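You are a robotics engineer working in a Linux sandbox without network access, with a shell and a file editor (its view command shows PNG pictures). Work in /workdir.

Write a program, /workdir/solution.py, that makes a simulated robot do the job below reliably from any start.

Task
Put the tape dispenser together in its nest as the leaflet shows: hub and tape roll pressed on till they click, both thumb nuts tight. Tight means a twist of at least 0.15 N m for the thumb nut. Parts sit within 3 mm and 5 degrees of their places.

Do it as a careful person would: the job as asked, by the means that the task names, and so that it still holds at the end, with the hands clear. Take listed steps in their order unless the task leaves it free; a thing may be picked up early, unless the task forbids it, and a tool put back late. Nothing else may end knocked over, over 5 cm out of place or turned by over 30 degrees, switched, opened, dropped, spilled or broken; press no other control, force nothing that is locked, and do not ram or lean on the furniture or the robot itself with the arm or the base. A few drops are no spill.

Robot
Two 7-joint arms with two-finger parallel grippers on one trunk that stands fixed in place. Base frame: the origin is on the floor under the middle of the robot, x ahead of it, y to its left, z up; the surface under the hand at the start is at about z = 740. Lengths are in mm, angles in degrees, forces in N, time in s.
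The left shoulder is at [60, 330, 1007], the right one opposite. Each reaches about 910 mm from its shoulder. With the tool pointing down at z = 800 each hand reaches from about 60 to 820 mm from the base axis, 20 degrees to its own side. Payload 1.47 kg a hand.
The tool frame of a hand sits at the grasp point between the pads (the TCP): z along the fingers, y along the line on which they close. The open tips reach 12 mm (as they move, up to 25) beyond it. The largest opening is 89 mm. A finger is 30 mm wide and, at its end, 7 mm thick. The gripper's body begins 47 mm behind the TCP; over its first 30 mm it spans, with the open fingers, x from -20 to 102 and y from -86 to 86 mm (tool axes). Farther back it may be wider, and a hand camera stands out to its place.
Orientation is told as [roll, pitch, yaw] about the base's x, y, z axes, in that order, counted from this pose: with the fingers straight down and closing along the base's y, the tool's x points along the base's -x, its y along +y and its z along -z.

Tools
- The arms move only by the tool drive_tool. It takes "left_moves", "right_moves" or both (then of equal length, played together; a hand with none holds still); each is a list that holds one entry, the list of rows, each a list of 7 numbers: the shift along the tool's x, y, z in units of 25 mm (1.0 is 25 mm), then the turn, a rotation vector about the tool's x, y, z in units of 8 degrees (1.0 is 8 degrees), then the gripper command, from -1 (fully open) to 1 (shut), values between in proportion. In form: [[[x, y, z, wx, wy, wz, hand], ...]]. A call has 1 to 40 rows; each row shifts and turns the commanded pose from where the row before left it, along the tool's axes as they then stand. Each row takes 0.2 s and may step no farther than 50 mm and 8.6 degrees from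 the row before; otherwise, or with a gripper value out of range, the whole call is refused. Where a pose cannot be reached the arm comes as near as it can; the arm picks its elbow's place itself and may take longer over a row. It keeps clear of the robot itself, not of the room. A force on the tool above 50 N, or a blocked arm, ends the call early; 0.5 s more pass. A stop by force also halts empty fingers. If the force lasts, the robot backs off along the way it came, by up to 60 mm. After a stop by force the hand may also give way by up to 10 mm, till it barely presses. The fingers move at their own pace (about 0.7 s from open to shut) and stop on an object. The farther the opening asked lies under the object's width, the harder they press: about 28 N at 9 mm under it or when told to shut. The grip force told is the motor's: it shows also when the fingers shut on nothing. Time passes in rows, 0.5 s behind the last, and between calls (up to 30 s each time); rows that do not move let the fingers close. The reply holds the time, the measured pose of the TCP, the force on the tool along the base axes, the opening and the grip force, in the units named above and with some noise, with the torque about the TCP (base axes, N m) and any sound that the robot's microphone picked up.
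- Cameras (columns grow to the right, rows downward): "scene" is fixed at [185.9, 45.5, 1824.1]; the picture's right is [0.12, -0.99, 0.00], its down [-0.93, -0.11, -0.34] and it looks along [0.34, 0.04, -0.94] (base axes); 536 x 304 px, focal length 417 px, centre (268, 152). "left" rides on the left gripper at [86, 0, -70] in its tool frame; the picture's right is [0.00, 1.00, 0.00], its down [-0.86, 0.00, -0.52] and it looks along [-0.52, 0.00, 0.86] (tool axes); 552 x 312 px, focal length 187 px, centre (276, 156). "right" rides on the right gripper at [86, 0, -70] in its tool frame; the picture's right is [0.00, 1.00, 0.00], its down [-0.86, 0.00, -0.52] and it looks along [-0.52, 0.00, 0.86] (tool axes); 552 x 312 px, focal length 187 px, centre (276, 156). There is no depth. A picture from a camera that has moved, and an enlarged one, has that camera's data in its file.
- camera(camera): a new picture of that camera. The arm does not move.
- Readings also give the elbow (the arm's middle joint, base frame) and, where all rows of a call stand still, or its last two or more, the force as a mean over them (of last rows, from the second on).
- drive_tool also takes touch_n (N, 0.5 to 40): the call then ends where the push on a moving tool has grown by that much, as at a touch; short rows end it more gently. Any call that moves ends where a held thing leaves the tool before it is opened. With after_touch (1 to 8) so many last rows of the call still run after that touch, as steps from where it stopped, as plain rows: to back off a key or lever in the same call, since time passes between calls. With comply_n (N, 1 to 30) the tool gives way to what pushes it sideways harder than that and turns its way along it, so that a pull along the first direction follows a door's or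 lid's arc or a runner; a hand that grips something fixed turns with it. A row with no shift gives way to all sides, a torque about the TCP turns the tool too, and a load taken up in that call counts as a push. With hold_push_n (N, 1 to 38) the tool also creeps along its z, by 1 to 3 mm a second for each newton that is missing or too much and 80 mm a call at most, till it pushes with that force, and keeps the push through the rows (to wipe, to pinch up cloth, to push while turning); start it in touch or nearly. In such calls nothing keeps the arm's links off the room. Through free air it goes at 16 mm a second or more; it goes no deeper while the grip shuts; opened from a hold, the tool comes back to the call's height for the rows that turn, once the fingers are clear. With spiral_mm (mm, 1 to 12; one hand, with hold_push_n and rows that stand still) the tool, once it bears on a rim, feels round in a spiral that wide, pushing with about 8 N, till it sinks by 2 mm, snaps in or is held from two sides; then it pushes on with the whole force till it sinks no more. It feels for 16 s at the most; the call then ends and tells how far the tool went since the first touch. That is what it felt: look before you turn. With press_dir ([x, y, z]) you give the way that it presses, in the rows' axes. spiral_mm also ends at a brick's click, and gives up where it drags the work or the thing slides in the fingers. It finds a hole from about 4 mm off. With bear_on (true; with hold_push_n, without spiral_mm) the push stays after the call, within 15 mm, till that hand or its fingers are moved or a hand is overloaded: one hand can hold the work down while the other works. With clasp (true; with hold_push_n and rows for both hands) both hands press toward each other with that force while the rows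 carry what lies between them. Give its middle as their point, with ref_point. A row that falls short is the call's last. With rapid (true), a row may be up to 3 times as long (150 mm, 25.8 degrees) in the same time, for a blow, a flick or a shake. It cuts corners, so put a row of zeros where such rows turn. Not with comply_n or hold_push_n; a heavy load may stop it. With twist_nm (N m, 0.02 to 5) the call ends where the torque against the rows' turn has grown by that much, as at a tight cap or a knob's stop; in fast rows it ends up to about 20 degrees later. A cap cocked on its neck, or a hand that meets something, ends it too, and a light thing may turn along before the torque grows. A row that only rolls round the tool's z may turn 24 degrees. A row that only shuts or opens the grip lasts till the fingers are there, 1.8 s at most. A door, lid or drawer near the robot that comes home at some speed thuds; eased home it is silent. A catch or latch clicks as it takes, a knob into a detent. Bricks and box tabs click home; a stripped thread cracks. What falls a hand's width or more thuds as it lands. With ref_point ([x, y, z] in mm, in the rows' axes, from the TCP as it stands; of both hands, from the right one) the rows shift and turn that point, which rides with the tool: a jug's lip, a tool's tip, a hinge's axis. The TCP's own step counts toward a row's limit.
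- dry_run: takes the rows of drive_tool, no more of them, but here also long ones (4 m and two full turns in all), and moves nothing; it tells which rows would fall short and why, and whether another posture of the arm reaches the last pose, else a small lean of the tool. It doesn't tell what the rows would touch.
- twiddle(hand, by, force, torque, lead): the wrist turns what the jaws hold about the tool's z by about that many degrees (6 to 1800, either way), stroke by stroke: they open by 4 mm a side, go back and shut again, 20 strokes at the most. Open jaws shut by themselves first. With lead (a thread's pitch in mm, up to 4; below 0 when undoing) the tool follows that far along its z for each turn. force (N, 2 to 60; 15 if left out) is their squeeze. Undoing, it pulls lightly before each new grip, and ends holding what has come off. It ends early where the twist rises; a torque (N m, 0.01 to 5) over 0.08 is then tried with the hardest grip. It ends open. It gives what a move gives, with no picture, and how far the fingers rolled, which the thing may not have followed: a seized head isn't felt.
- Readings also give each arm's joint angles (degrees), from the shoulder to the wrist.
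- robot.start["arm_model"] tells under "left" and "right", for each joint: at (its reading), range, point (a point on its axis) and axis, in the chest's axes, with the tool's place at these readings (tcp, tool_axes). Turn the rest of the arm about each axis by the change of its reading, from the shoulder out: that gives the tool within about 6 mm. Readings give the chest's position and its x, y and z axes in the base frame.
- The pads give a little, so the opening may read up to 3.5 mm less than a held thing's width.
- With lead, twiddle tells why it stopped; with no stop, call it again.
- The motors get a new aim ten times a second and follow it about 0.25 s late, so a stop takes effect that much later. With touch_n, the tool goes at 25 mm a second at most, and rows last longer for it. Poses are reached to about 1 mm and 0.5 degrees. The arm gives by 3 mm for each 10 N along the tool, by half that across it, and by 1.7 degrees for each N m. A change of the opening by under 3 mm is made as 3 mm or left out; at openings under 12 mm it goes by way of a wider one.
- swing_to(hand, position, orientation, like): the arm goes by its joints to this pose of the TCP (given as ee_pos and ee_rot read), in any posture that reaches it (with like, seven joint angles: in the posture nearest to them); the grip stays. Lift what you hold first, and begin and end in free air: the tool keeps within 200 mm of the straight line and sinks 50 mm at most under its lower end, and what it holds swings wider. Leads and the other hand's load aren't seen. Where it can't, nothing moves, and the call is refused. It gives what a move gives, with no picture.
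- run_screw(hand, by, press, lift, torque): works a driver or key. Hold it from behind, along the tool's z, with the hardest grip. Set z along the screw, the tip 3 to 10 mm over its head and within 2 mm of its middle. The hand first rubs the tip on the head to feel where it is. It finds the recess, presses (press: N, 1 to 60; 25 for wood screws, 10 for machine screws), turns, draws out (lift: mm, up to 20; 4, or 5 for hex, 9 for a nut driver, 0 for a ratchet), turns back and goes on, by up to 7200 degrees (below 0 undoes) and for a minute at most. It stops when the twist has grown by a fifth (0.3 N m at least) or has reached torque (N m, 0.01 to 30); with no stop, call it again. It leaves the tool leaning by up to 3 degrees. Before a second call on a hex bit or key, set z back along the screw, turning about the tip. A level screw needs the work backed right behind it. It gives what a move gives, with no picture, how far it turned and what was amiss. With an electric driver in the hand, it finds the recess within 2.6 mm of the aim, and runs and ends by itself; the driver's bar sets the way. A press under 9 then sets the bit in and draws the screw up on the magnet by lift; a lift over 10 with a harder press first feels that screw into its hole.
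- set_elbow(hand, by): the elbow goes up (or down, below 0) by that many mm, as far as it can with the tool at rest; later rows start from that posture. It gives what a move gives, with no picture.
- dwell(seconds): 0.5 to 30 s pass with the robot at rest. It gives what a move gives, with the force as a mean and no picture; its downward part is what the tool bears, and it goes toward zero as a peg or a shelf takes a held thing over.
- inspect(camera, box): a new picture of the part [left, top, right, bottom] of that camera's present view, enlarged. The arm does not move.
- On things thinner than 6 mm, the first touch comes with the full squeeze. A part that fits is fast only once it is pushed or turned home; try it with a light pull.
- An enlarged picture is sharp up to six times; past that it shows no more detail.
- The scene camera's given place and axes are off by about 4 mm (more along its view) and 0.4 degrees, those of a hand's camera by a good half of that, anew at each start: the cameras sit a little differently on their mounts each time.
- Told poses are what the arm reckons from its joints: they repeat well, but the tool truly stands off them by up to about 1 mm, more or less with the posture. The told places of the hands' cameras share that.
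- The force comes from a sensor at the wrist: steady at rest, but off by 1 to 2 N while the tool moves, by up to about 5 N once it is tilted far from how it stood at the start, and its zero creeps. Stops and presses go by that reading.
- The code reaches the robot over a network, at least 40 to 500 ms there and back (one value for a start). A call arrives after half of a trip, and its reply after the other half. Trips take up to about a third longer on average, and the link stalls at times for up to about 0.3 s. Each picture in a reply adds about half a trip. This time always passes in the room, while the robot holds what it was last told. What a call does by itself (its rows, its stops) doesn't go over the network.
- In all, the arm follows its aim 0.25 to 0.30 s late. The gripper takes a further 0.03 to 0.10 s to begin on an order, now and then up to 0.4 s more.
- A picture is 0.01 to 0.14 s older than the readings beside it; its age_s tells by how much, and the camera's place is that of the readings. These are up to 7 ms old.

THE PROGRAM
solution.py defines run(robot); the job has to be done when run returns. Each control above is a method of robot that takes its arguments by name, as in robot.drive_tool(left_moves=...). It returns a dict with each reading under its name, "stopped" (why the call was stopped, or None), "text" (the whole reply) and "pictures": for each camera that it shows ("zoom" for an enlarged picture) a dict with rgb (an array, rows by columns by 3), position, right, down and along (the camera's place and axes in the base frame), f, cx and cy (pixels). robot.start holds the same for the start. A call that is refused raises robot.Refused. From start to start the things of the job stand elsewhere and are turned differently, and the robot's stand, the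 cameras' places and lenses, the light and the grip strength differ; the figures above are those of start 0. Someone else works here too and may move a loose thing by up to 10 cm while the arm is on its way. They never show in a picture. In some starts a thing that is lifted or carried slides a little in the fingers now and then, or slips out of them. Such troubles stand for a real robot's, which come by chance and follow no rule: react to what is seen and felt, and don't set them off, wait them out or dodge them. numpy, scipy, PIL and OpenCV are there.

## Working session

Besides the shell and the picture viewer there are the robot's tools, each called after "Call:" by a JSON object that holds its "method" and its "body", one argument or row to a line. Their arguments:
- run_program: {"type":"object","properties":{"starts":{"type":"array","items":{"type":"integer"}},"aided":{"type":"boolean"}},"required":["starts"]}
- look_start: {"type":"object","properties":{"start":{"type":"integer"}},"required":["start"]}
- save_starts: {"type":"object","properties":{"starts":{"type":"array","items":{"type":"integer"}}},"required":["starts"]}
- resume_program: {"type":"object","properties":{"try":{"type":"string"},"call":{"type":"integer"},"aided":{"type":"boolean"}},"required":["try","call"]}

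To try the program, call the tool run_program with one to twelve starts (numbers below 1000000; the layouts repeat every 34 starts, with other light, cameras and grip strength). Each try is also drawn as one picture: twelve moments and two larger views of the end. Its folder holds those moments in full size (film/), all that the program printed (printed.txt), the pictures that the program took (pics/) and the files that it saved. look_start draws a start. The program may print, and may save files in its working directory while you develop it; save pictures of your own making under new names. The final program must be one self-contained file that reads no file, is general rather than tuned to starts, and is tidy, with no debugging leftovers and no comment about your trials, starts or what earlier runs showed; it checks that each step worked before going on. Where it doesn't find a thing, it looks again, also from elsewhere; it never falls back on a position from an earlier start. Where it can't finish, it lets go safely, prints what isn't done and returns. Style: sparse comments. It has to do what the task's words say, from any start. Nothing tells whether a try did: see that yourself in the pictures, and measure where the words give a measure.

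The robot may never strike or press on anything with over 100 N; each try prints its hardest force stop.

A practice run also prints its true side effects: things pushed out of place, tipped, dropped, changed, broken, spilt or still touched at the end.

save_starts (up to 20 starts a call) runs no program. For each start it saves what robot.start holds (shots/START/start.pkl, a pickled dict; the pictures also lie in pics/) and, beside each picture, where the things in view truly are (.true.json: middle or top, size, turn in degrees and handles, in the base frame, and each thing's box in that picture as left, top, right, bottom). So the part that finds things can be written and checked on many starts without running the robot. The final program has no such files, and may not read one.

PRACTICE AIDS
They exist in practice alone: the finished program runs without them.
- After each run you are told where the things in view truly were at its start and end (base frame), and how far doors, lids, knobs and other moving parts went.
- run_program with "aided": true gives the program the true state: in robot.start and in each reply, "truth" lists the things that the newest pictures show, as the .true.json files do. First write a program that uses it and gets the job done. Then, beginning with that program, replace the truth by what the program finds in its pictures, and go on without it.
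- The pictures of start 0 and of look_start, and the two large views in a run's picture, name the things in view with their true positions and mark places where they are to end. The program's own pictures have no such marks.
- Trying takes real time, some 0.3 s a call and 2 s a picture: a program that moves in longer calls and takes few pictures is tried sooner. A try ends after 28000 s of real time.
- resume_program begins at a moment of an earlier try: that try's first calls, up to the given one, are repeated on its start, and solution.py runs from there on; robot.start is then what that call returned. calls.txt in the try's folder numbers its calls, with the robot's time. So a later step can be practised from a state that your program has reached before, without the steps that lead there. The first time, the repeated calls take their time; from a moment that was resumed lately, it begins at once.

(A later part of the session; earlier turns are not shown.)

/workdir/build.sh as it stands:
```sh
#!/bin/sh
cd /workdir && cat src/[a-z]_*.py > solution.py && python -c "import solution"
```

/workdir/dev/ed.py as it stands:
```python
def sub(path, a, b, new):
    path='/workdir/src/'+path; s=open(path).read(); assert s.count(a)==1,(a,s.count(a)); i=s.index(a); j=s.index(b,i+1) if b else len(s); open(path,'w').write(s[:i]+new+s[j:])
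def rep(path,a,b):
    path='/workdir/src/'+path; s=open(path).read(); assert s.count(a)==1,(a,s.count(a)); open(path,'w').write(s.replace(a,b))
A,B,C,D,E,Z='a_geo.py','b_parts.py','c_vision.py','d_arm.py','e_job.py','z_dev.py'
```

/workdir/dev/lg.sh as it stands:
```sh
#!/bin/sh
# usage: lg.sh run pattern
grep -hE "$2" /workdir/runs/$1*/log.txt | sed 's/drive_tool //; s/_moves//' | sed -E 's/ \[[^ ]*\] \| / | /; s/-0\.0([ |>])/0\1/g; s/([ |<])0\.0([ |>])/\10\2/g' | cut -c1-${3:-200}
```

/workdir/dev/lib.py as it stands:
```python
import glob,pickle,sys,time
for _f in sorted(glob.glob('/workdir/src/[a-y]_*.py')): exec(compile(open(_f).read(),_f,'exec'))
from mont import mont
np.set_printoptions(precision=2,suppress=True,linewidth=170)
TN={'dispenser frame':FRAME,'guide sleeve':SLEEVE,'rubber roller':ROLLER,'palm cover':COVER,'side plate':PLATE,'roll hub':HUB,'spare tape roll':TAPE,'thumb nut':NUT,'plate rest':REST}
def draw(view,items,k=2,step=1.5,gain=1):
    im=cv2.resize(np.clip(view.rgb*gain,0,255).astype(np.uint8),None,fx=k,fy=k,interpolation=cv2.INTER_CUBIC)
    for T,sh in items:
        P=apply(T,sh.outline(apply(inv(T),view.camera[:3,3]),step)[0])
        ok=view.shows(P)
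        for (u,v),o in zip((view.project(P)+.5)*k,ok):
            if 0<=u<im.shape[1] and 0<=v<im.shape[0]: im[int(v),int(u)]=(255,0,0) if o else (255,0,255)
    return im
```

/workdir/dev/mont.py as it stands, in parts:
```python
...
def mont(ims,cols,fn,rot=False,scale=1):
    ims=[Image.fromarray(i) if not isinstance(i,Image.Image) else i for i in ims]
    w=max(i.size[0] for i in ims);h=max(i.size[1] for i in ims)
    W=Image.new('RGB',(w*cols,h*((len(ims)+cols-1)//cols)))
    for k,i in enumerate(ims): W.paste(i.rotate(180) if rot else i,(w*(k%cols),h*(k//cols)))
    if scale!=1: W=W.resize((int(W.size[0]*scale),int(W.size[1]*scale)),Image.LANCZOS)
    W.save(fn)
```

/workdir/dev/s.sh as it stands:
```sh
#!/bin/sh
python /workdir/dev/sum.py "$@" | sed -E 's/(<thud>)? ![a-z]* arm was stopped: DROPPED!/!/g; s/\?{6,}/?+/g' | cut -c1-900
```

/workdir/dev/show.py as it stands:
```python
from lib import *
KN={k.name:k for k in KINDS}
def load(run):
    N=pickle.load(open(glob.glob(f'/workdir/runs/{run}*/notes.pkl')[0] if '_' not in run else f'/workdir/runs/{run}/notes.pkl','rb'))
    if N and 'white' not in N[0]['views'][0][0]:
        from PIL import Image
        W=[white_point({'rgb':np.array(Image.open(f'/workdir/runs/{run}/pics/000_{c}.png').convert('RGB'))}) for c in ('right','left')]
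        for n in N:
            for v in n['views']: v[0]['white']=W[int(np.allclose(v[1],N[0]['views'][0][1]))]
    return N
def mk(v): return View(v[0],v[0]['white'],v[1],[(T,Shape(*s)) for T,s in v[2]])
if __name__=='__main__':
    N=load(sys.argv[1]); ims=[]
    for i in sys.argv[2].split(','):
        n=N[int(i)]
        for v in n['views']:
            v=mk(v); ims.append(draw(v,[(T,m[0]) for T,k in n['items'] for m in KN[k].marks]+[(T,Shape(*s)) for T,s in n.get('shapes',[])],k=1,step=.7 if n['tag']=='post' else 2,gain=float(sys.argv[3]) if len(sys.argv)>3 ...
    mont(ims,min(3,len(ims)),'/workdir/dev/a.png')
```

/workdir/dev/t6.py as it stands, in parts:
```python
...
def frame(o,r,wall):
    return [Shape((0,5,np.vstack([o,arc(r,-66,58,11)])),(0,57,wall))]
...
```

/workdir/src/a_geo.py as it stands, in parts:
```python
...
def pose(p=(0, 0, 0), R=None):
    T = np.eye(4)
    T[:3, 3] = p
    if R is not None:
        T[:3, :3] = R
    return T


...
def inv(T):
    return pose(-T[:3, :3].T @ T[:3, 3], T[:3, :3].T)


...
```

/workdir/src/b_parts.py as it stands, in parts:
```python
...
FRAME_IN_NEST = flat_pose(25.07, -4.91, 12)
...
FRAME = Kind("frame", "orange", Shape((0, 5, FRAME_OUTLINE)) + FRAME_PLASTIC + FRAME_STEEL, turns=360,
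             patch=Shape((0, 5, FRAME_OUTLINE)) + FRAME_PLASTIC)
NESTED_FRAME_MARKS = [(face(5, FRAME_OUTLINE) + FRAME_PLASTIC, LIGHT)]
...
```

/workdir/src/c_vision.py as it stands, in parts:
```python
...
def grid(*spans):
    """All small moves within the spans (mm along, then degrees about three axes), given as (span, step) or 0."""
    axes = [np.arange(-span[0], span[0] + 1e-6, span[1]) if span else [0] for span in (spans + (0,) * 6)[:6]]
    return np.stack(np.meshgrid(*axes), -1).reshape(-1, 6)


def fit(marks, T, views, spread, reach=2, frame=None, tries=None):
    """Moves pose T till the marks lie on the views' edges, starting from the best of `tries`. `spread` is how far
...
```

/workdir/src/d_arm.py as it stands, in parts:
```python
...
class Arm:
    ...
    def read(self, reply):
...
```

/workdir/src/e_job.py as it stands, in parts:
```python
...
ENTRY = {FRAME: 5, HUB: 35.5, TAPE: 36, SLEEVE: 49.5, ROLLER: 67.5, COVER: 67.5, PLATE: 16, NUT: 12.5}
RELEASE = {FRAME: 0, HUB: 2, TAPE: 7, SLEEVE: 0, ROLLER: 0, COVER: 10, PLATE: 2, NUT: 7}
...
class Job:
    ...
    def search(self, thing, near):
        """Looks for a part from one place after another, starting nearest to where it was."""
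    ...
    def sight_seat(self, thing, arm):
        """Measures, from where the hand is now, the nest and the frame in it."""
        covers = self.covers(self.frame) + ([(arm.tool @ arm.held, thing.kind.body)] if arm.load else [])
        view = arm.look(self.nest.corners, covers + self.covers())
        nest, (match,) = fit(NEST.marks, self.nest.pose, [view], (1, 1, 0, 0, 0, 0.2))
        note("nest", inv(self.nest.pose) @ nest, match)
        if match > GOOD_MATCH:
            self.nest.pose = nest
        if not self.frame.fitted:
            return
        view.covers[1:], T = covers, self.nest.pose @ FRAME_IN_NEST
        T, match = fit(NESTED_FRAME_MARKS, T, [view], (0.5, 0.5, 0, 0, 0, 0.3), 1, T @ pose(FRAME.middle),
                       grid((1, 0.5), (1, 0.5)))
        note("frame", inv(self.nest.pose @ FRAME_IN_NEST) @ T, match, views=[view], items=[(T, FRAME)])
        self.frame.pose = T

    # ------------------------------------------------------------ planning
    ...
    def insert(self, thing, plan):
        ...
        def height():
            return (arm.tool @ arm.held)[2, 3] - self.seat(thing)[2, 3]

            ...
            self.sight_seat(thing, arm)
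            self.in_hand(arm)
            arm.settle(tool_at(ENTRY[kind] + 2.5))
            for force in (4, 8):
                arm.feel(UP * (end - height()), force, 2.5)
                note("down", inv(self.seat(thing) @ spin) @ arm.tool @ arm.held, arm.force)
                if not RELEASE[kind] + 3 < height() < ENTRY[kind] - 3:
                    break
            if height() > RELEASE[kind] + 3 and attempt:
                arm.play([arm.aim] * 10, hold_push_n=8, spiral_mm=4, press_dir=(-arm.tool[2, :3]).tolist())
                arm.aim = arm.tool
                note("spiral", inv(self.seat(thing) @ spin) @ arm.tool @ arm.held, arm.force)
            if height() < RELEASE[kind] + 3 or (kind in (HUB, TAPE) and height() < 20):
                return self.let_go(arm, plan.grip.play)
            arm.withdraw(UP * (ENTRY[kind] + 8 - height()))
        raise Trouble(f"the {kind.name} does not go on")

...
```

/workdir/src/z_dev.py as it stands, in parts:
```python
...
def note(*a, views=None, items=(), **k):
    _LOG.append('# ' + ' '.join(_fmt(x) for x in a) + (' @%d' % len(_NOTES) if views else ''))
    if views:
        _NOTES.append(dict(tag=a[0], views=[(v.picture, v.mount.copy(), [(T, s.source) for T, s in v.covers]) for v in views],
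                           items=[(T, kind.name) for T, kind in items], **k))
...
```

Call:
{"method": "run_program", "body": {
  "starts": [107,112,143,114,115,116,117,118,119,120,121,122]
}}

```text
start 107: the program ran to its end; ended at 868 s after 602 calls; force stops 0; side effects: none; picture: runs/031_start107/film.png
truly, at the start (base frame, mm): dispenser frame middle [520.0, 271.0, 776.0], turned -34.0 degrees; guide sleeve middle [734.0, 177.0, 765.0], turned 175.0 degrees; rubber roller middle [733.0, 302.0, 765.0], turned 75.0 degrees; palm cover middle [709.0, 6.0, 765.0], turned 119.0 degrees; side plate middle [719.0, -212.0, 757.0], turned 68.0 degrees; roll hub middle [444.0, 93.0, 759.0], turned 74.0 degrees; spare tape roll middle [480.0, -321.0, 764.0], turned 106.0 degrees; thumb nut middle [548.0, -203.0, 746.0], turned 177.0 degrees; thumb nut middle [664.0, -310.0, 746.0], turned -72.0 degrees; plate rest middle [665.0, -190.0, 747.0], turned -59.0 degrees
truly, at the end (base frame, mm): dispenser frame middle [593.0, 41.0, 788.0], turned -90.0 degrees; guide sleeve middle [545.0, 69.0, 783.0], turned 159.0 degrees; rubber roller middle [558.0, 93.0, 783.0], turned -30.0 degrees; palm cover middle [627.0, 14.0, 783.0], turned -91.0 degrees; side plate middle [594.0, 80.0, 815.0], turned -90.0 degrees; roll hub middle [590.0, 15.0, 777.0], turned 74.0 degrees; spare tape roll middle [590.0, 15.0, 784.0], turned 136.0 degrees; thumb nut middle [557.0, 93.0, 818.0], turned 150.0 degrees; thumb nut middle [631.0, 58.0, 819.0], turned -44.0 degrees
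The dispenser is assembled.

start 112: the program ran to its end; ended at 1026 s after 625 calls; force stops 0; side effects: none; picture: runs/031_start112/film.png
truly, at the start (base frame, mm): dispenser frame middle [416.0, 262.0, 776.0], turned -143.0 degrees; guide sleeve middle [556.0, 239.0, 765.0], turned 126.0 degrees; rubber roller middle [731.0, 214.0, 765.0], turned -168.0 degrees; palm cover middle [726.0, 89.0, 765.0], turned 161.0 degrees; side plate middle [364.0, -199.0, 746.0], turned 56.0 degrees; roll hub middle [495.0, -119.0, 759.0], turned 26.0 degrees; spare tape roll middle [584.0, -340.0, 764.0], turned 0.0 degrees; thumb nut middle [748.0, -318.0, 746.0], turned 178.0 degrees; thumb nut middle [598.0, -257.0, 746.0], turned -106.0 degrees; plate rest middle [710.0, -130.0, 747.0], turned -90.0 degrees
truly, at the end (base frame, mm): dispenser frame middle [593.0, 41.0, 788.0], turned -90.0 degrees; guide sleeve middle [545.0, 68.0, 783.0], turned 111.0 degrees; rubber roller middle [557.0, 93.0, 783.0], turned 102.0 degrees; palm cover middle [629.0, 14.0, 783.0], turned -89.0 degrees; side plate middle [594.0, 81.0, 815.0], turned -90.0 degrees; roll hub middle [590.0, 15.0, 777.0], turned 40.0 degrees; spare tape roll middle [590.0, 15.0, 784.0], turned 30.0 degrees; thumb nut middle [631.0, 58.0, 819.0], turned -148.0 degrees; thumb nut middle [557.0, 93.0, 818.0], turned -130.0 degrees
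The dispenser is assembled.

start 143: the program ran to its end; ended at 993 s after 679 calls; force stops 0; side effects: none; picture: runs/031_start143/film.png
truly, at the start (base frame, mm): dispenser frame middle [521.0, 251.0, 776.0], turned -4.0 degrees; guide sleeve middle [679.0, 126.0, 765.0], turned -78.0 degrees; rubber roller middle [669.0, 219.0, 765.0], turned -55.0 degrees; palm cover middle [779.0, 165.0, 765.0], turned -103.0 degrees; side plate middle [749.0, 11.0, 754.0], turned -91.0 degrees; roll hub middle [479.0, 69.0, 759.0], turned -67.0 degrees; spare tape roll middle [495.0, -259.0, 764.0], turned -72.0 degrees; thumb nut middle [564.0, -153.0, 746.0], turned -25.0 degrees; thumb nut middle [684.0, -197.0, 746.0], turned 74.0 degrees; plate rest middle [760.0, -180.0, 747.0], turned -90.0 degrees
truly, at the end (base frame, mm): dispenser frame middle [643.0, -9.0, 788.0], turned -90.0 degrees; guide sleeve middle [594.0, 18.0, 783.0], turned -90.0 degrees; rubber roller middle [606.0, 42.0, 783.0], turned 22.0 degrees; palm cover middle [679.0, -35.0, 783.0], turned -89.0 degrees; side plate middle [643.0, 31.0, 815.0], turned -89.0 degrees; roll hub middle [640.0, -35.0, 777.0], turned -97.0 degrees; spare tape roll middle [640.0, -35.0, 784.0], turned -56.0 degrees; thumb nut middle [681.0, 8.0, 819.0], turned -24.0 degrees; thumb nut middle [606.0, 42.0, 818.0], turned 41.0 degrees
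The dispenser is assembled.

start 114: the program ran to its end; ended at 1562 s after 828 calls; force stops 0; side effects: none; picture: runs/031_start114/film.png
truly, at the start (base frame, mm): dispenser frame middle [494.0, 156.0, 776.0], turned -164.0 degrees; guide sleeve middle [608.0, 168.0, 765.0], turned -22.0 degrees; rubber roller middle [771.0, 219.0, 765.0], turned 156.0 degrees; palm cover middle [735.0, 59.0, 765.0], turned 91.0 degrees; side plate middle [711.0, -286.0, 754.0], turned -134.0 degrees; roll hub middle [612.0, -443.0, 759.0], turned 62.0 degrees; spare tape roll middle [414.0, -484.0, 764.0], turned -85.0 degrees; thumb nut middle [469.0, -272.0, 746.0], turned -102.0 degrees; thumb nut middle [545.0, -272.0, 746.0], turned 157.0 degrees
truly, at the end (base frame, mm): dispenser frame middle [593.0, -59.0, 788.0], turned -90.0 degrees; guide sleeve middle [545.0, -32.0, 783.0], turned -34.0 degrees; rubber roller middle [557.0, -8.0, 783.0], turned 50.0 degrees; palm cover middle [628.0, -86.0, 783.0], turned -90.0 degrees; side plate middle [594.0, -20.0, 815.0], turned -90.0 degrees; roll hub middle [590.0, -85.0, 777.0], turned 91.0 degrees; spare tape roll middle [590.0, -85.0, 784.0], turned -38.0 degrees; thumb nut middle [631.0, -42.0, 819.0], turned -155.0 degrees; thumb nut middle [557.0, -7.0, 818.0], turned 145.0 degrees
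The dispenser is assembled.

start 115: the program ran to its end; ended at 2448 s after 1183 calls; force stops 0; side effects: none; picture: runs/031_start115/film.png
truly, at the start (base frame, mm): dispenser frame middle [525.0, 398.0, 776.0], turned 108.0 degrees; guide sleeve middle [735.0, 241.0, 765.0], turned 90.0 degrees; rubber roller middle [580.0, 254.0, 765.0], turned 180.0 degrees; palm cover middle [717.0, 134.0, 765.0], turned -123.0 degrees; side plate middle [443.0, 13.0, 746.0], turned 124.0 degrees; roll hub middle [556.0, -167.0, 759.0], turned 65.0 degrees; spare tape roll middle [577.0, -294.0, 764.0], turned -82.0 degrees; thumb nut middle [668.0, -311.0, 746.0], turned -23.0 degrees; thumb nut middle [455.0, -368.0, 746.0], turned -116.0 degrees; plate rest middle [710.0, -130.0, 747.0], turned -90.0 degrees
truly, at the end (base frame, mm): dispenser frame middle [593.0, 41.0, 788.0], turned -90.0 degrees; guide sleeve middle [545.0, 69.0, 783.0], turned 60.0 degrees; rubber roller middle [557.0, 92.0, 783.0], turned -105.0 degrees; palm cover middle [628.0, 14.0, 783.0], turned -90.0 degrees; side plate middle [594.0, 81.0, 815.0], turned -90.0 degrees; roll hub middle [590.0, 15.0, 777.0], turned 86.0 degrees; spare tape roll middle [590.0, 15.0, 784.0], turned -54.0 degrees; thumb nut middle [557.0, 93.0, 818.0], turned 59.0 degrees; thumb nut middle [631.0, 58.0, 819.0], turned -72.0 degrees
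The dispenser is assembled.

start 116: the program ran to its end; ended at 1119 s after 665 calls; force stops 0; side effects: none; picture: runs/031_start116/film.png
truly, at the start (base frame, mm): dispenser frame middle [753.0, 405.0, 776.0], turned -21.0 degrees; guide sleeve middle [601.0, 371.0, 765.0], turned -95.0 degrees; rubber roller middle [677.0, 251.0, 765.0], turned -8.0 degrees; palm cover middle [793.0, 73.0, 765.0], turned -106.0 degrees; side plate middle [738.0, -297.0, 746.0], turned 164.0 degrees; roll hub middle [637.0, -135.0, 759.0], turned 148.0 degrees; spare tape roll middle [511.0, -271.0, 764.0], turned -108.0 degrees; thumb nut middle [523.0, 39.0, 746.0], turned -61.0 degrees; thumb nut middle [476.0, -78.0, 746.0], turned -119.0 degrees
truly, at the end (base frame, mm): dispenser frame middle [643.0, 91.0, 788.0], turned -90.0 degrees; guide sleeve middle [596.0, 119.0, 783.0], turned -124.0 degrees; rubber roller middle [607.0, 143.0, 783.0], turned -114.0 degrees; palm cover middle [678.0, 64.0, 783.0], turned -89.0 degrees; side plate middle [644.0, 130.0, 815.0], turned -90.0 degrees; roll hub middle [640.0, 65.0, 777.0], turned 178.0 degrees; spare tape roll middle [640.0, 65.0, 784.0], turned -79.0 degrees; thumb nut middle [607.0, 143.0, 818.0], turned -66.0 degrees; thumb nut middle [681.0, 108.0, 819.0], turned -127.0 degrees
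The dispenser is assembled.

start 117: the program ran to its end; ended at 905 s after 627 calls; force stops 0; side effects: none; picture: runs/031_start117/film.png
truly, at the start (base frame, mm): dispenser frame middle [639.0, 209.0, 776.0], turned -37.0 degrees; guide sleeve middle [735.0, -36.0, 765.0], turned 56.0 degrees; rubber roller middle [666.0, 396.0, 765.0], turned 73.0 degrees; palm cover middle [423.0, 108.0, 765.0], turned -92.0 degrees; side plate middle [717.0, -388.0, 746.0], turned -170.0 degrees; roll hub middle [575.0, -174.0, 759.0], turned 79.0 degrees; spare tape roll middle [517.0, -378.0, 764.0], turned 78.0 degrees; thumb nut middle [406.0, -46.0, 746.0], turned -172.0 degrees; thumb nut middle [812.0, -263.0, 746.0], turned 13.0 degrees; plate rest middle [710.0, -130.0, 747.0], turned -90.0 degrees
truly, at the end (base frame, mm): dispenser frame middle [593.0, 41.0, 788.0], turned -90.0 degrees; guide sleeve middle [545.0, 68.0, 783.0], turned 56.0 degrees; rubber roller middle [556.0, 92.0, 783.0], turned -26.0 degrees; palm cover middle [627.0, 14.0, 783.0], turned -90.0 degrees; side plate middle [593.0, 80.0, 815.0], turned -90.0 degrees; roll hub middle [590.0, 15.0, 777.0], turned 110.0 degrees; spare tape roll middle [590.0, 15.0, 784.0], turned 123.0 degrees; thumb nut middle [631.0, 58.0, 819.0], turned 168.0 degrees; thumb nut middle [557.0, 92.0, 818.0], turned 17.0 degrees
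The dispenser is assembled.

start 118: the program ran to its end; ended at 972 s after 670 calls; force stops 0; side effects: none; picture: runs/031_start118/film.png
truly, at the start (base frame, mm): dispenser frame middle [603.0, 302.0, 776.0], turned -51.0 degrees; guide sleeve middle [546.0, 448.0, 765.0], turned -95.0 degrees; rubber roller middle [794.0, 374.0, 765.0], turned -15.0 degrees; palm cover middle [796.0, 46.0, 765.0], turned -128.0 degrees; side plate middle [623.0, -241.0, 758.0], turned 150.0 degrees; roll hub middle [500.0, -35.0, 759.0], turned -156.0 degrees; spare tape roll middle [449.0, -210.0, 764.0], turned 49.0 degrees; thumb nut middle [617.0, -246.0, 746.0], turned 118.0 degrees; thumb nut middle [685.0, -58.0, 746.0], turned -1.0 degrees; plate rest middle [760.0, -80.0, 747.0], turned -90.0 degrees
truly, at the end (base frame, mm): dispenser frame middle [643.0, 91.0, 788.0], turned -90.0 degrees; rubber roller middle [606.0, 143.0, 783.0], turned -133.0 degrees; palm cover middle [678.0, 65.0, 783.0], turned -90.0 degrees; side plate middle [644.0, 130.0, 815.0], turned -90.0 degrees; roll hub middle [640.0, 65.0, 777.0], turned -141.0 degrees; spare tape roll middle [640.0, 65.0, 784.0], turned 64.0 degrees; thumb nut middle [681.0, 108.0, 819.0], turned 88.0 degrees; thumb nut middle [607.0, 143.0, 818.0], turned -5.0 degrees
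The dispenser is assembled.

start 119: the program ran to its end; ended at 1043 s after 664 calls; force stops 0; side effects: none; picture: runs/031_start119/film.png
truly, at the start (base frame, mm): dispenser frame middle [441.0, 331.0, 776.0], turned -157.0 degrees; guide sleeve middle [742.0, 166.0, 765.0], turned 47.0 degrees; rubber roller middle [501.0, 204.0, 765.0], turned 177.0 degrees; palm cover middle [652.0, 320.0, 765.0], turned 103.0 degrees; side plate middle [714.0, -104.0, 760.0], turned 143.0 degrees; roll hub middle [346.0, -35.0, 759.0], turned 170.0 degrees; spare tape roll middle [589.0, -402.0, 764.0], turned 121.0 degrees; thumb nut middle [618.0, -140.0, 746.0], turned -159.0 degrees; thumb nut middle [647.0, -254.0, 746.0], turned 59.0 degrees
truly, at the end (base frame, mm): dispenser frame middle [593.0, 41.0, 788.0], turned -90.0 degrees; guide sleeve middle [545.0, 68.0, 783.0], turned 90.0 degrees; rubber roller middle [557.0, 92.0, 783.0], turned 88.0 degrees; palm cover middle [628.0, 14.0, 783.0], turned -90.0 degrees; side plate middle [594.0, 80.0, 815.0], turned -90.0 degrees; roll hub middle [590.0, 15.0, 777.0], turned 170.0 degrees; spare tape roll middle [590.0, 15.0, 784.0], turned 166.0 degrees; thumb nut middle [631.0, 58.0, 819.0], turned -141.0 degrees; thumb nut middle [557.0, 93.0, 818.0], turned 40.0 degrees
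The dispenser is assembled.

start 120: the program ran to its end; ended at 1094 s after 624 calls; force stops 0; side effects: none; picture: runs/031_start120/film.png
truly, at the start (base frame, mm): dispenser frame middle [434.0, 308.0, 776.0], turned 0.0 degrees; guide sleeve middle [430.0, 104.0, 765.0], turned -166.0 degrees; rubber roller middle [654.0, 331.0, 765.0], turned 119.0 degrees; palm cover middle [727.0, 49.0, 765.0], turned -18.0 degrees; side plate middle [513.0, -22.0, 753.0], turned -81.0 degrees; roll hub middle [624.0, -348.0, 759.0], turned 53.0 degrees; spare tape roll middle [557.0, -170.0, 764.0], turned -62.0 degrees; thumb nut middle [515.0, -343.0, 746.0], turned 88.0 degrees; thumb nut middle [431.0, -10.0, 746.0], turned 119.0 degrees; plate rest middle [710.0, -80.0, 747.0], turned -90.0 degrees
truly, at the end (base frame, mm): dispenser frame middle [593.0, 91.0, 788.0], turned -90.0 degrees; guide sleeve middle [545.0, 118.0, 783.0], turned -167.0 degrees; rubber roller middle [557.0, 143.0, 783.0], turned 14.0 degrees; palm cover middle [628.0, 64.0, 783.0], turned -91.0 degrees; side plate middle [594.0, 131.0, 815.0], turned -90.0 degrees; roll hub middle [590.0, 65.0, 777.0], turned 98.0 degrees; spare tape roll middle [590.0, 65.0, 784.0], turned -50.0 degrees; thumb nut middle [557.0, 143.0, 818.0], turned 57.0 degrees; thumb nut middle [631.0, 108.0, 819.0], turned 132.0 degrees
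The dispenser is assembled.

start 121: the program ran to its end; ended at 1066 s after 651 calls; force stops 0; side effects: none; picture: runs/031_start121/film.png
truly, at the start (base frame, mm): dispenser frame middle [405.0, 265.0, 776.0], turned 146.0 degrees; guide sleeve middle [749.0, 14.0, 765.0], turned -6.0 degrees; rubber roller middle [726.0, 87.0, 765.0], turned 149.0 degrees; palm cover middle [416.0, -165.0, 765.0], turned -83.0 degrees; side plate middle [833.0, -421.0, 746.0], turned 89.0 degrees; roll hub middle [564.0, -162.0, 759.0], turned -123.0 degrees; spare tape roll middle [449.0, -310.0, 764.0], turned -172.0 degrees; thumb nut middle [662.0, -327.0, 746.0], turned 21.0 degrees; thumb nut middle [540.0, -258.0, 746.0], turned 54.0 degrees; plate rest middle [710.0, -180.0, 747.0], turned -90.0 degrees
truly, at the end (base frame, mm): dispenser frame middle [593.0, -9.0, 788.0], turned -90.0 degrees; guide sleeve middle [545.0, 19.0, 783.0], turned 100.0 degrees; rubber roller middle [556.0, 42.0, 783.0], turned 44.0 degrees; palm cover middle [629.0, -35.0, 783.0], turned -89.0 degrees; side plate middle [594.0, 31.0, 815.0], turned -89.0 degrees; roll hub middle [590.0, -35.0, 777.0], turned -122.0 degrees; spare tape roll middle [590.0, -35.0, 784.0], turned -142.0 degrees; thumb nut middle [631.0, 8.0, 819.0], turned 76.0 degrees
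The dispenser is assembled.

start 122: the program ran to its end; ended at 928 s after 628 calls; force stops 0; side effects: none; picture: runs/031_start122/film.png
truly, at the start (base frame, mm): dispenser frame middle [446.0, 175.0, 776.0], turned 156.0 degrees; guide sleeve middle [670.0, 123.0, 765.0], turned -19.0 degrees; rubber roller middle [465.0, -53.0, 765.0], turned 135.0 degrees; palm cover middle [631.0, 174.0, 765.0], turned 178.0 degrees; side plate middle [627.0, -342.0, 746.0], turned -38.0 degrees; roll hub middle [427.0, -195.0, 759.0], turned 70.0 degrees; spare tape roll middle [424.0, -355.0, 764.0], turned 170.0 degrees; thumb nut middle [577.0, -218.0, 746.0], turned -112.0 degrees; thumb nut middle [638.0, -490.0, 746.0], turned -96.0 degrees; plate rest middle [710.0, -230.0, 747.0], turned -90.0 degrees
truly, at the end (base frame, mm): dispenser frame middle [593.0, -59.0, 788.0], turned -90.0 degrees; guide sleeve middle [545.0, -32.0, 783.0], turned -31.0 degrees; rubber roller middle [557.0, -8.0, 783.0], turned 166.0 degrees; palm cover middle [629.0, -86.0, 783.0], turned -89.0 degrees; side plate middle [594.0, -20.0, 815.0], turned -90.0 degrees; roll hub middle [590.0, -85.0, 777.0], turned 70.0 degrees; spare tape roll middle [590.0, -85.0, 784.0], turned -157.0 degrees; thumb nut middle [557.0, -8.0, 818.0], turned -135.0 degrees; thumb nut middle [631.0, -42.0, 819.0], turned -138.0 degrees
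The dispenser is assembled.
```

```bash
cd /workdir/dev && ./s.sh 030
```

```text
(no output)
```

```bash
cd /workdir/dev; ls ../runs | tail -30 | tr '\n' ' '; ./s.sh 030 031
```

```text
028_start93 028_start94 028_start95 028_start96 028_start97 028_start98 029_start102 029_start103 029_start104 029_start105 029_start106 029_start107 029_start108 029_start109 029_start110 029_start111 029_start112 029_start113 031_start107 031_start112 031_start114 031_start115 031_start116 031_start117 031_start118 031_start119 031_start120 031_start121 031_start122 031_start143 031:107  FRAMEl. HUBr. ROLLr. SLEEVEl. ROLLERl. COVERl.(2.2)(-0.7) PLATEr. NUTr. 2178 2187 2197 2206 2209 NUTr. 2155 2196(-3.4)(-1.1)
031:112  FRAMEl.. HUBr. ROLLr. SLEEVEl. ROLLERl.. COVERl.(1.1) PLATEr. NUTr. 2166 2208 NUTr.. 2011 2148 2190(-3.8)(0.4)
031:114  FRAMEl.. HUBr. ROLLr. SLEEVEl. ROLLERl10... COVER*l10 !held thing left tool!??{0.85 z758} COVER*l90 COVER*l90[z7 p-2 m0.8][z8 p-5 m0.9] COVER*l44??{0.90 z758} COVER*l44 !fingers missed palm cover!??{0.69 z760}???? COVER*r90[z6 p6 m0.8] COVER*l35 !fingers missed palm cover!??{0.81 z758} COVER*l35 COVERr.(3.4)(0.4) PLATEr10[z2 p-0 m0.9]. NUTr.. 1868 2178 2217 NUTr. 1684 2152 2194(-2.5)(-0.2)
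031:115  FRAME*l FRAMEr..@.@.@ !frame does not go on!?{0.87 z740} FRAMEl. HUBr<thud> !held thing left tool!?{0.19 z752}{0.96 z740} HUBr. ROLLr[z4 p-2 m0.7]. SLEEVEl. ROLLERl. COVERl<thud> !held thing left tool!?{0.00 z740}?{0.81 z758} COVER*l90[z3 p-2 m0.8] COVER*l27[z-1 p2 m0.9] COVERl.(4.7)(-1.7)(-0.7) PLATEr[z4 p-1 m0.9]. NUTr<thud> !held thing left tool!?+{0.21 z748}?+{0.72 z752} NUT*r90 NUT*r27 NUTl??{0.73 z752}? NUT*r27<thud> !held thing left tool!?????{0.53 z762}??{0.35 z752}{0.37 z795}?+{0.32 z803}?+{0.30 z752}?+{0.24 z752}?? !thumb nut was not found!?????{0.70 z749} NUTr20 NUT*l125 NUT*r27 NUTl. 2202 2208 2215 2222 2223 NUTr. 1899 2135 2176(-3.8)(-1.0)
031:116  FRAMEl. HUBr. ROLLr. SLEEVEl. ROLLERl.... COVER*r28[z-1 p-3 m0.9] COVERl.(1.8)(-0.4) PLATEr10[z6 p-11 m0.8]. NUTl. 2187 2228 NUTl..@ 2094 2167 2209(-3.3)(0.6)
031:117  FRAMEl. HUBr.. ROLLr. SLEEVEr10. ROLLERl. COVERr.(1.9)(0.3) PLATEr. NUTr20. 1658 2170 2211 NUTl. 2162 2203(-2.4)(-1.1)
031:118  FRAMEl. HUBr. ROLLr. SLEEVEl. ROLLERl10... COVER*r28 COVERl.(1.8)(0.6) PLATEr10. NUTl10. 2172 2210 NUTr20 !fingers missed thumb nut!?{0.84 z740} NUTl10. 2169 2217(-3.1)(-0.4)
031:119  FRAMEl..@[z-1 p2 m0.8].@.@ HUBr. ROLLr. SLEEVEl10. ROLLERl.[conf0.58] COVERl.(1.8)(0.3) PLATEr[z2 p-7 m0.8]. NUTr. 1935 2191 2192 2194 2195 2197 NUTr. 2158 2200(-3.7)(0.0)
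031:120  FRAMEl..@ HUBr. ROLLr. SLEEVEl. ROLLERl. COVERl10[z1 p-3 m0.9].(3.8)(-1.0) PLATEl[z2 p4 m0.9]. NUTr. 2192 2233 NUTl..@ 2145 2186(-3.7)(-0.8)
031:121  FRAMEl. HUBr. ROLLr.. SLEEVEr20. ROLLERl10.. COVERl[z3 p-0 m0.9]..(-2.0)(-1.5)(-0.4) PLATEr20. NUTr..@ 2134 2175 NUTr. 2141 2183(-3.4)(-1.4)(-0.2)
031:122  FRAMEr. HUBr. ROLLr. SLEEVEl. ROLLERr... COVERl10.(4.1)(-0.3) PLATEr. NUTr. 1945 2177 2218 NUTr. 2158 2200(-3.3)(0.5)
031:143  PLATE*l20 PLATE*l28 FRAMEl..@ HUBr. ROLLr. SLEEVEl. ROLLERl... COVER*l20 COVERr.(4.0)(0.5) PLATEr. NUTr. 2151 2191 NUTl. 2138 2180(-2.7)(1.2)
```

View /workdir/runs/031_start121/film.png

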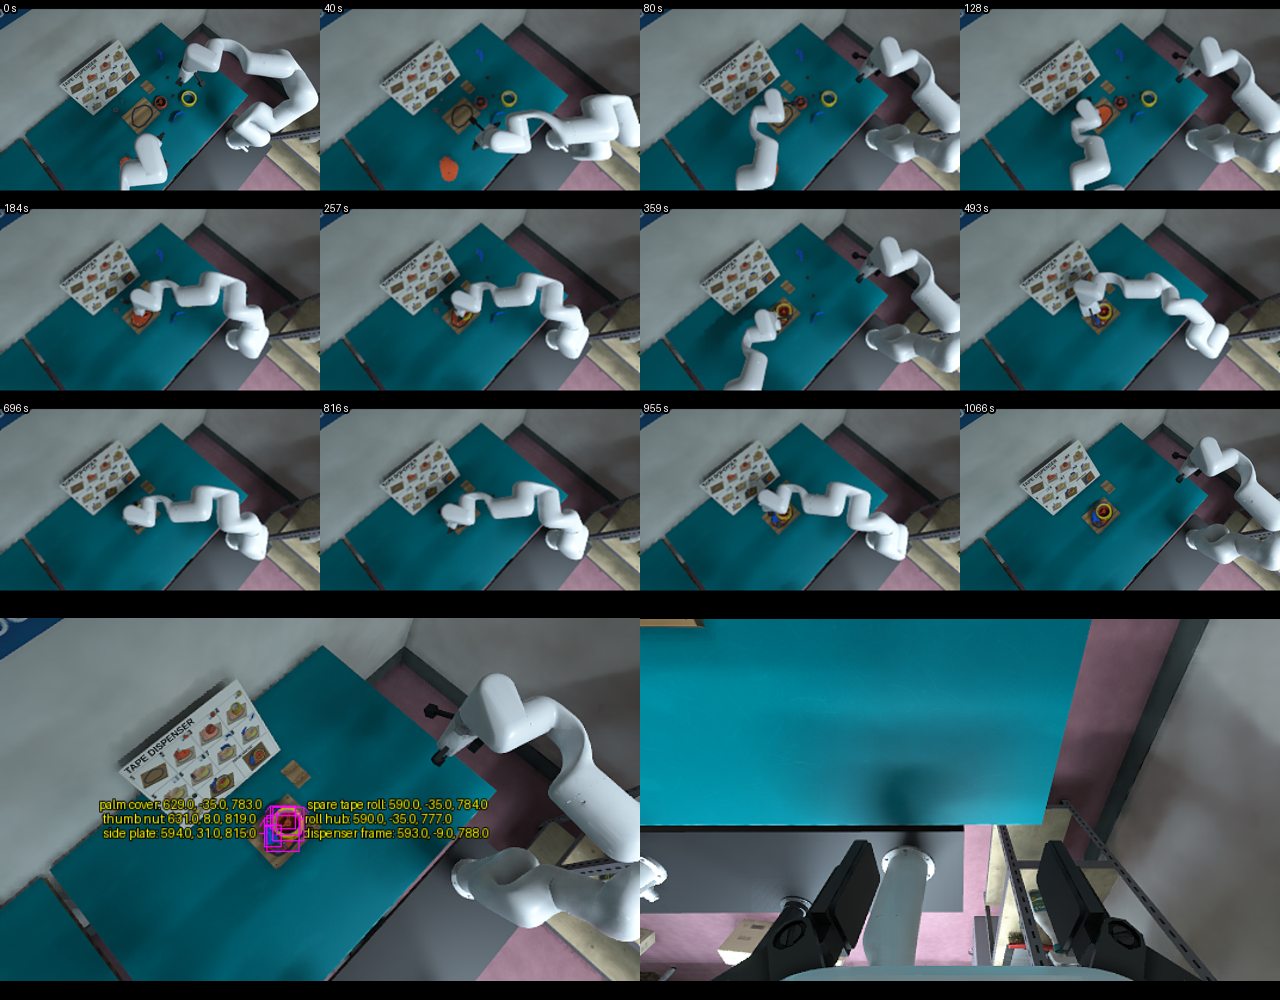

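```bash
cd /workdir/dev && ./lg.sh 031_start121 'confirm|# cover' | tail -5; for r in 115 119; do echo == $r; ./lg.sh 031_start$r '^#' 150 | awk '/plan hub/{exit} !/spot|settled/' | head -50; done; python - <<'EOF'
import os
os.chdir('/workdir/dev')
exec(open('show.py').read().split("if __name__")[0])
N=load('031_start121'); C=[n for n in N if n['tag']=='confirm'][-2:]+[n for n in N if n['tag']=='frame'][-1:]
mont([n['views'][0][0]['rgb'] for n in C],3,'a.png')
EOF
```

```text
# confirm <-0.8 -0.6 7.4|0 0 0> 0.82 @53
# confirm <-0.5 -0.7 0.8|0 0.0 0> 0.78 @54
# cover <-0.1 -2.9 0|0 0.0 -3.4> [0.96] @56
# cover <0 -1.2 0|0 0.0 -1.4> [0.95] @58
# cover <0 -0.2 0|0 0.0 -0.2> [0.94] @60
== 115
# calibrated right [-1.34 1.70 0.37 -0.11 0.15 0.12] <595.3 39.8 740.0|0 0 -90.2>
# calibrated left [1.36 0.95 0.24 -0.06 -0.06 -0.05] <596.1 41.3 740.0|0 0 -90.2>
# survey [779.27 -209.30 740.00] [945.85 230.36 1010.00] @0
# plan frame relay 2.96 left 51 0.00 23.90 <406.2 -123.2 740.0|0 0.0 0>
# sight frame <520.8 425.2 740.2|0 0.0 107.5> <-1.1 0.5 0.2|0 0.0 -0.3> [0.90 0.91] @1
# closed 6.00 <-0.2 0.2 0|0.1 -0.1 0.1>
# in hand <0 -0.2 0.1|0 -0.6 0.4> 0.82 6.00 @2
# plan frame  3.00 right 51 0.00 23.90 <591.1 16.3 752.0|0 0 -90.2>
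# sight frame <406.3 -125.0 740.1|0 0 0.1> <0.1 -1.8 0.1|0 0 0.1> [0.90 0.91] @3
# closed 6.00 <0 0.1 0|-0.1 0.1 -0.1>
# in hand <0.3 0.6 1.4|-0.2 0.2 1.1> 0.85 6.00 @4
# nest <0.8 -1.1 0|0 0.0 0> 0.94
# in hand <0.4 -0.3 0|0.0 -0.3 -0.1> 0.88 6.00 @5
# down <0.2 -0.7 3.4|-0.3 0 0.1> [-0.90 -0.50 0.00]
# nest <0.3 0.1 0|0 0.0 0> 0.95
# in hand <0.3 0 0.7|0 0.1 0.5> 0.86 5.20 @6
# down <0 -0.3 6.2|0.6 0 -0.4> [-0.40 -0.10 -0.20]
# spiral <11.8 -7.8 4.1|0.9 -3.8 -4.3> [-1.10 3.70 7.50]
# nest <-0.1 -0.1 0|0 0.0 0> 0.95
# in hand <-0.2 0 -1.0|0.2 -1.2 0.3> 0.86 5.20 @7
# down <-0.1 1.2 6.0|0.4 -0.4 0.3> [-0.20 0.00 -0.40]
# spiral <2.3 -5.3 4.8|0.7 -3.8 -1.5> [-1.00 0.90 6.80]
# nest <-0.1 0.1 0|0 0.0 0> 0.94
# in hand <0.6 0 -0.1|-0.2 0.1 0.1> 0.86 5.20 @8
# down <0.2 0.5 6.7|0.1 -0.2 -0.1> [-0.10 0.00 -0.60]
# spiral <-1.9 -0.9 3.8|-0.9 -2.4 2.6> [-10.80 -1.40 9.70]
# TROUBLE the frame does not go on 
# in hand <4.7 0.3 0.4|-0.4 1.2 2.4> 0.91 5.20 @9
# search frame 380 -150 @10
# examine frame 0.87 <406.1 -124.2 740.0|0 0 -1.7> @11
# plan frame  3.57 left 51 0.00 23.90 <590.0 15.4 752.0|0 0.0 -90.2>
# sight frame <406.7 -124.0 740.7|0 0 -1.9> <0.5 0.3 0.7|0 0 -0.2> [0.90 0.93] @12
# closed 6.00 <-0.2 -0.3 -0.5|-0.1 -0.1 0.1>
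# in hand <0 0 0|0.1 -0.2 -0.1> 0.88 6.00 @13
# nest <-0.9 0.6 0|0 0.0 0> 0.96
# in hand <0.2 -0.1 0.3|-0.1 -0.3 -0.1> 0.90 6.00 @14
# down <0.3 0 2.8|0 0 -0.1> [-0.20 -0.10 -1.00]
# confirm <0.5 -0.1 0.2|0 0 0.2> 0.90 @15
== 119
# calibrated right [0.73 1.62 1.16 0.03 -0.04 -0.05] <596.5 39.7 740.0|0 0 -90.0>
# calibrated left [0.05 -1.54 -1.28 -0.26 0.11 0.06] <595.3 40.4 740.0|0 0.0 -90.0>
# survey [802.25 -275.00 740.00] [939.33 157.19 1010.00] @0
# plan frame  3.55 left 51 0.00 23.90 <590.4 15.3 752.0|0 0.0 -90.0>
# sight frame <415.5 324.6 740.5|0 0 -156.7> <0.5 -0.3 0.5|0 0 0.2> [0.88 0.91] @1
# closed 6.00 <-0.1 0.4 -0.2|0.1 0.2 -0.2>
# in hand <0 0.1 0.9|0.1 -0.5 0.3> 0.84 6.00 @2
# nest <-0.2 -0.3 0|0 0.0 -0.1> 0.95
# in hand <0.3 -0.1 0.1|0 -0.3 -0.1> 0.88 6.00 @3
# down <0.2 -0.6 3.4|0.1 0.1 0> [-0.60 -0.30 -1.20]
# nest <0.3 0 0|0 0.0 0> 0.95
# in hand <0.1 -0.1 1.9|0.1 0 1.2> 0.82 5.20 @4
# down <0.3 0.4 8.0|0.1 -0.5 -0.1> [-0.40 0.10 -0.60]
# spiral <8.4 -3.3 4.6|0.3 -1.8 -0.6> [1.00 0.60 5.20]
# nest <-0.2 0.1 0|0 0.0 0> 0.94
# in hand <1.4 0.2 -0.9|-0.5 2.1 0> 0.79 5.20 @5
# down <0.4 0.2 7.6|0.5 -0.4 -0.2> [-0.20 -0.20 -0.10]
# spiral <11.7 -1.4 6.0|-0.9 -1.8 2.7> [3.50 -0.50 4.20]
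# nest <0.4 -0.1 0|0 0.0 0> 0.93
# in hand <5.7 0 0.4|0.1 1.6 3.4> 0.84 5.20 @6
# down <0.4 -0.3 3.8|0.2 -0.3 -0.3> [-1.00 -0.10 -0.70]
# spiral <0.6 0.7 1.3|0.9 -0.4 1.6> [0.70 -0.70 -0.60]
# confirm <0.2 0 0.4|0 -0.1 1.2> 0.88 @7
```

View /workdir/dev/a.png

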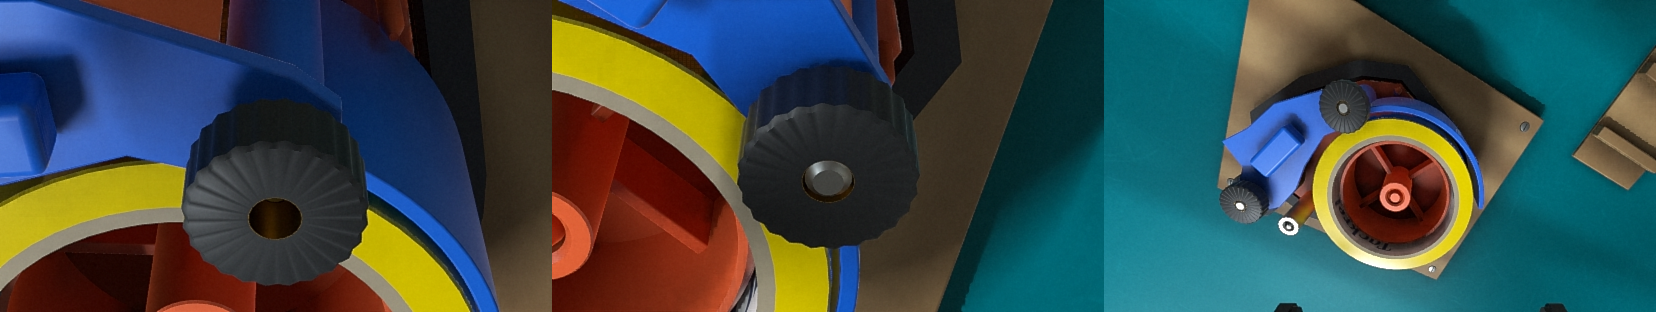

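```bash
cd /workdir/dev && ./lg.sh 031_start119 . 210 | awk '/in hand.*@3/{p=1} p{print; if(++n>26) exit}'; python - <<'EOF'
import glob,re,collections,numpy as np
H=collections.defaultdict(list)
for f in sorted(sum([glob.glob(f'/workdir/runs/{a}*/log.txt') for a in ('025','027','028','029','031')],[])):
    for l in open(f):
        if l.startswith('# plan'): k=re.match(r'# plan (.*?) (relay|) [\d.]+',l)[1]; cur=[]; H[k].append(cur)
        elif l.startswith('# down'): cur.append(re.search(r'<\S+ \S+ ([^|]+)',l)[1])
        elif l.startswith('# spiral'): cur.append('@'+re.search(r'<\S+ \S+ ([^|]+)',l)[1])
for k,L in H.items():
    one=[float(c[0]) for c in L if len(c)==1]
    print(k,len(one),np.percentile(one,(0,10,50,90,100)).round(1),' | '.join(' '.join(c) for c in L if len(c)>1))
EOF
```

```text
# in hand <0.3 -0.1 0.1|0 -0.3 -0.1> 0.88 6.00 @3
66 left=2 touch_n=10 -> t=112.2 [613.2,91.5,825.9] [-0.2,0.9,141.0] [-0.4,0.0,-1.1] [0.05,-0.07,0.0] 6.0 | 
67 left=2 -> t=113.3 [612.6,91.3,823.6] [-0.2,0.9,141.0] [-0.5,0.0,-1.0] [0.05,-0.08,0.0] 6.0 | 
68 left=2 -> t=114.5 [612.6,91.4,820.1] [-0.2,0.9,141.0] [-0.4,-0.1,-1.0] [0.05,-0.08,0.01] 6.0 | 
69 left=2 -> t=115.6 [612.9,91.7,817.3] [-0.2,0.9,141.0] [-0.3,-0.3,-1.1] [0.1,-0.06,0.01] 6.0 | 
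# settled [-0.06 -0.56 0.00] [0.05 -0.94 0.00]
70 left=6 touch_n=4 -> t=117.2 [612.2,90.9,813.5] [-0.2,0.9,141.1] [-0.6,-0.3,-1.2] [0.06,-0.01,0.01] 6.0 | TOUCH
# down <0.2 -0.6 3.4|0.1 0.1 0> [-0.60 -0.30 -1.20]
71 left=4 -> t=118.7 [612.8,90.9,823.7] [-0.2,0.9,141.0] [-0.4,-0.2,-1.4] [0.07,-0.08,-0.01] 5.2 | 
72 left=2 touch_n=10 -> t=119.9 [614.0,90.4,830.5] [-0.2,0.9,141.0] [-0.3,-0.2,-1.4] [0.08,-0.07,0.0] 5.2 | 
73 inspect camera=left box=[108 0 552 251] -> t=None  | 
# nest <0.3 0 0|0 0.0 0> 0.95
74 inspect camera=left box=[111 56 552 305] -> t=None  | 
# in hand <0.1 -0.1 1.9|0.1 0 1.2> 0.82 5.20 @4
75 left=2 touch_n=10 -> t=122.0 [613.4,90.5,828.8] [0.1,1.0,142.3] [-0.3,0.0,-1.2] [0.04,-0.06,0.0] 5.2 | 
76 left=2 -> t=123.1 [612.5,91.3,825.7] [0.1,1.0,142.3] [-0.1,-0.2,-1.1] [0.08,-0.04,0.01] 5.2 | 
77 left=2 -> t=124.2 [613.3,90.9,823.3] [0.1,1.0,142.3] [-0.1,-0.2,-1.1] [0.07,-0.04,0.0] 5.2 | 
78 left=2 -> t=125.3 [612.4,91.2,820.1] [0.1,1.0,142.3] [-0.2,-0.1,-0.8] [0.06,-0.05,0.0] 5.2 | 
# settled [0.29 -0.19 -0.00] [-0.58 0.11 0.00]
79 left=6 touch_n=4 -> t=126.8 [613.1,91.2,819.1] [0.4,1.3,142.3] [-0.4,0.1,-0.6] [0.0,-0.07,0.0] 5.2 | TOUCH
# down <0.3 0.4 8.0|0.1 -0.5 -0.1> [-0.40 0.10 -0.60]
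80 left=10 hold_push_n=8 spiral_mm=4 press_dir=[-0.02 -0.01 1.00] -> t=144.1 [609.9,84.2,814.1] [1.3,2.2,141.8] [1.0,0.6,5.2] [-0.22,0.24,0.05] 5.6 | the left tool went since the first touch: [-4.4, -6.8, -4.6]
# spiral <8.4 -3.3 4.6|0.3 -1.8 -0.6> [1.00 0.60 5.20]
81 left=4 -> t=145.6 [607.5,84.0,817.3] [1.0,1.9,141.8] [-0.6,-0.3,-0.3] [0.03,0.04,-0.01] 5.2 | 
82 left=4 -> t=147.1 [609.7,84.5,822.1] [0.9,2.0,141.8] [-0.4,-0.3,-1.6] [0.09,-0.08,0.0] 5.2 | 
83 left=2 touch_n=10 -> t=148.4 [612.7,91.7,831.8] [-0.3,1.2,142.2] [-0.3,-0.2,-1.4] [0.08,-0.07,0.0] 5.2 | 
84 inspect camera=left box=[110 0 552 250] -> t=None  | 
frame 38 [-1.8  0.   0.7  2.4  2.9] 4.4 2.8 | 4.0 1.2 | 3.3 1.4 | 3.6 3.4 @0.4 | 3.6 1.3 | 3.1 0.7 | 3.2 3.5 @0.7 | 3.2 0.6 | 3.6 3.3 @1.1 | 3.2 1.4 | 6.0 5.8 @2.2 | 4.8 3.3 @1.7 | 3.1 3.6 @2.4 | 4.1 4.5 @1.2 | 5.2 5.7 @2.1 | 3.0 1.1 | 3.4 0.9 | 3.4 6.2 @4.1 6.0 @4.8 6.7 @3.8 | 3.4 8.0 @4.6 7.6 @6.0 3.8 @1.3 | 5.5 4.5 @2.4 | 3.7 3.3 @1.7
hub 55 [1.1 1.3 1.8 2.2 2.6] 25.8 2.4 | 34.0 1.4 | 31.1 1.4
tape roll 57 [5.8 6.5 7.1 8.  8.7] 19.4 8.3
guide sleeve 58 [-0.4 -0.1  0.6  1.2  1.5] 
rubber roller 33 [-0.6 -0.2  0.3  0.9  1.2] 49.4 0.1 | 50.0 0.4 | 50.0 0.8 | 49.3 49.1 -0.5 | 48.7 -0.7 | 50.4 1.0 | 48.8 49.3 -0.8 | 23.4 0.5 | 49.5 0.1 | 50.6 50.7 50.9 50.6 @0.9 | 49.9 0.5 | 49.2 48.9 -0.4 | 49.5 0.1 | 38.0 1.4 | 50.4 0.6 | 49.0 -0.4 | 50.2 50.3 50.4 0.8 | 49.0 49.1 -0.1 | 50.1 0.8 | 51.0 50.8 1.2 | 50.7 50.4 49.9 0.3 | 50.0 49.9 0.1 | 48.3 -0.8 | 50.3 49.9 0.2 | 50.8 50.9 1.0
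palm cover 49 [ 7.1  8.1  9.4 11.1 12.2] 14.8 9.4 | 48.5 8.5 | 13.8 11.3 | 49.5 9.4 | 47.9 10.2 | 49.0 8.3 | 46.8 8.5
side plate 52 [-0.6  0.3  1.   2.2  2.8] 12.7 1.5 | 14.2 17.2 @0.9 | 8.0 3.6 4.3 4.1 @4.0 7.1 4.1 @3.8 18.7 @3.0 | 3.2 3.1 16.4 @2.2 | 4.2 4.0 4.3 4.2 @3.3 4.6 4.8 @4.0 9.6 5.2 @4.1 | 16.0 14.3 @1.6
thumb nut 97 [5.  5.8 6.4 7.2 7.9] 11.5 11.2 @5.7 | 11.9 6.6 | 11.3 6.0 | 11.1 12.2 @6.1 | 11.3 11.1 @5.9 | 12.1 12.2 @6.5 | 12.1 6.9 | 10.3 10.8 @4.9 | 10.6 10.5 @5.9 | 11.6 6.3 | 11.2 6.8 | 11.1 6.4 | 10.8 11.3 @6.2 | 12.2 12.5 @7.2 | 11.5 11.0 @4.9
```

```bash
cd /workdir/dev && cat > /tmp/e.py <<'EOF'
from ed import *
rep(E,'if height() > RELEASE[kind] + 3 and attempt:','if height() > RELEASE[kind] + 3 and (attempt or height() < ENTRY[kind] - 0.5):')
rep(E,'''        T, match = fit(NESTED_FRAME_MARKS, T, [view], (0.5, 0.5, 0, 0, 0, 0.3), 1, T @ pose(FRAME.middle),
                       grid((1, 0.5), (1, 0.5)))
        note("frame", inv(self.nest.pose @ FRAME_IN_NEST) @ T, match, views=[view], items=[(T, FRAME)])
        self.frame.pose = T
''','''        self.frame.pose, _ = fit(NESTED_FRAME_MARKS, T, [view], (0.5, 0.5, 0, 0, 0, 0.3), 1, T @ pose(FRAME.middle),
                                 grid((1, 0.5), (1, 0.5)))
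        note("frame", inv(T) @ self.frame.pose, _, views=[view], items=[(self.frame.pose, FRAME)])
''')
EOF
PYTHONPATH=. python /tmp/e.py && cat > ../final.sh <<'EOF'
#!/bin/sh
cd /workdir && cat src/[a-y]_*.py | grep -vE '^\s+note\(' > ${1:-solution.py} && python -m py_compile ${1:-solution.py} && awk 'length>120{print "long",NR}' ${1:-solution.py} && wc -l ${1:-solution.py}
EOF
chmod +x ../final.sh; ../final.sh /tmp/final.py; python -m pyflakes /tmp/final.py 2>&1 | head; python - <<'EOF'
import re,collections
s=open('/tmp/final.py').read(); c=collections.Counter(re.findall(r'[A-Za-z_]\w*',s))
import ast
names={n.id for n in ast.walk(ast.parse(s)) if isinstance(n,ast.Name) and isinstance(n.ctx,ast.Store)}|{n.name for n in ast.walk(ast.parse(s)) if isinstance(n,(ast.FunctionDef,ast.ClassDef))}|{n.attr for n in ast.walk(ast.parse(s)) if isinstance(n,ast.Attribute) and isinstance(n.ctx,ast.Store)}
print([n for n in names if c[n]==1]); print(re.findall(r'.*\.torque.*',s))
EOF
../build.sh
```

```text
1550 /tmp/final.py
python3.13: No module named pyflakes
['wrap', '__add__']
['        self.force, self.torque = own("contact_force"), own("wrist_torque")']
```

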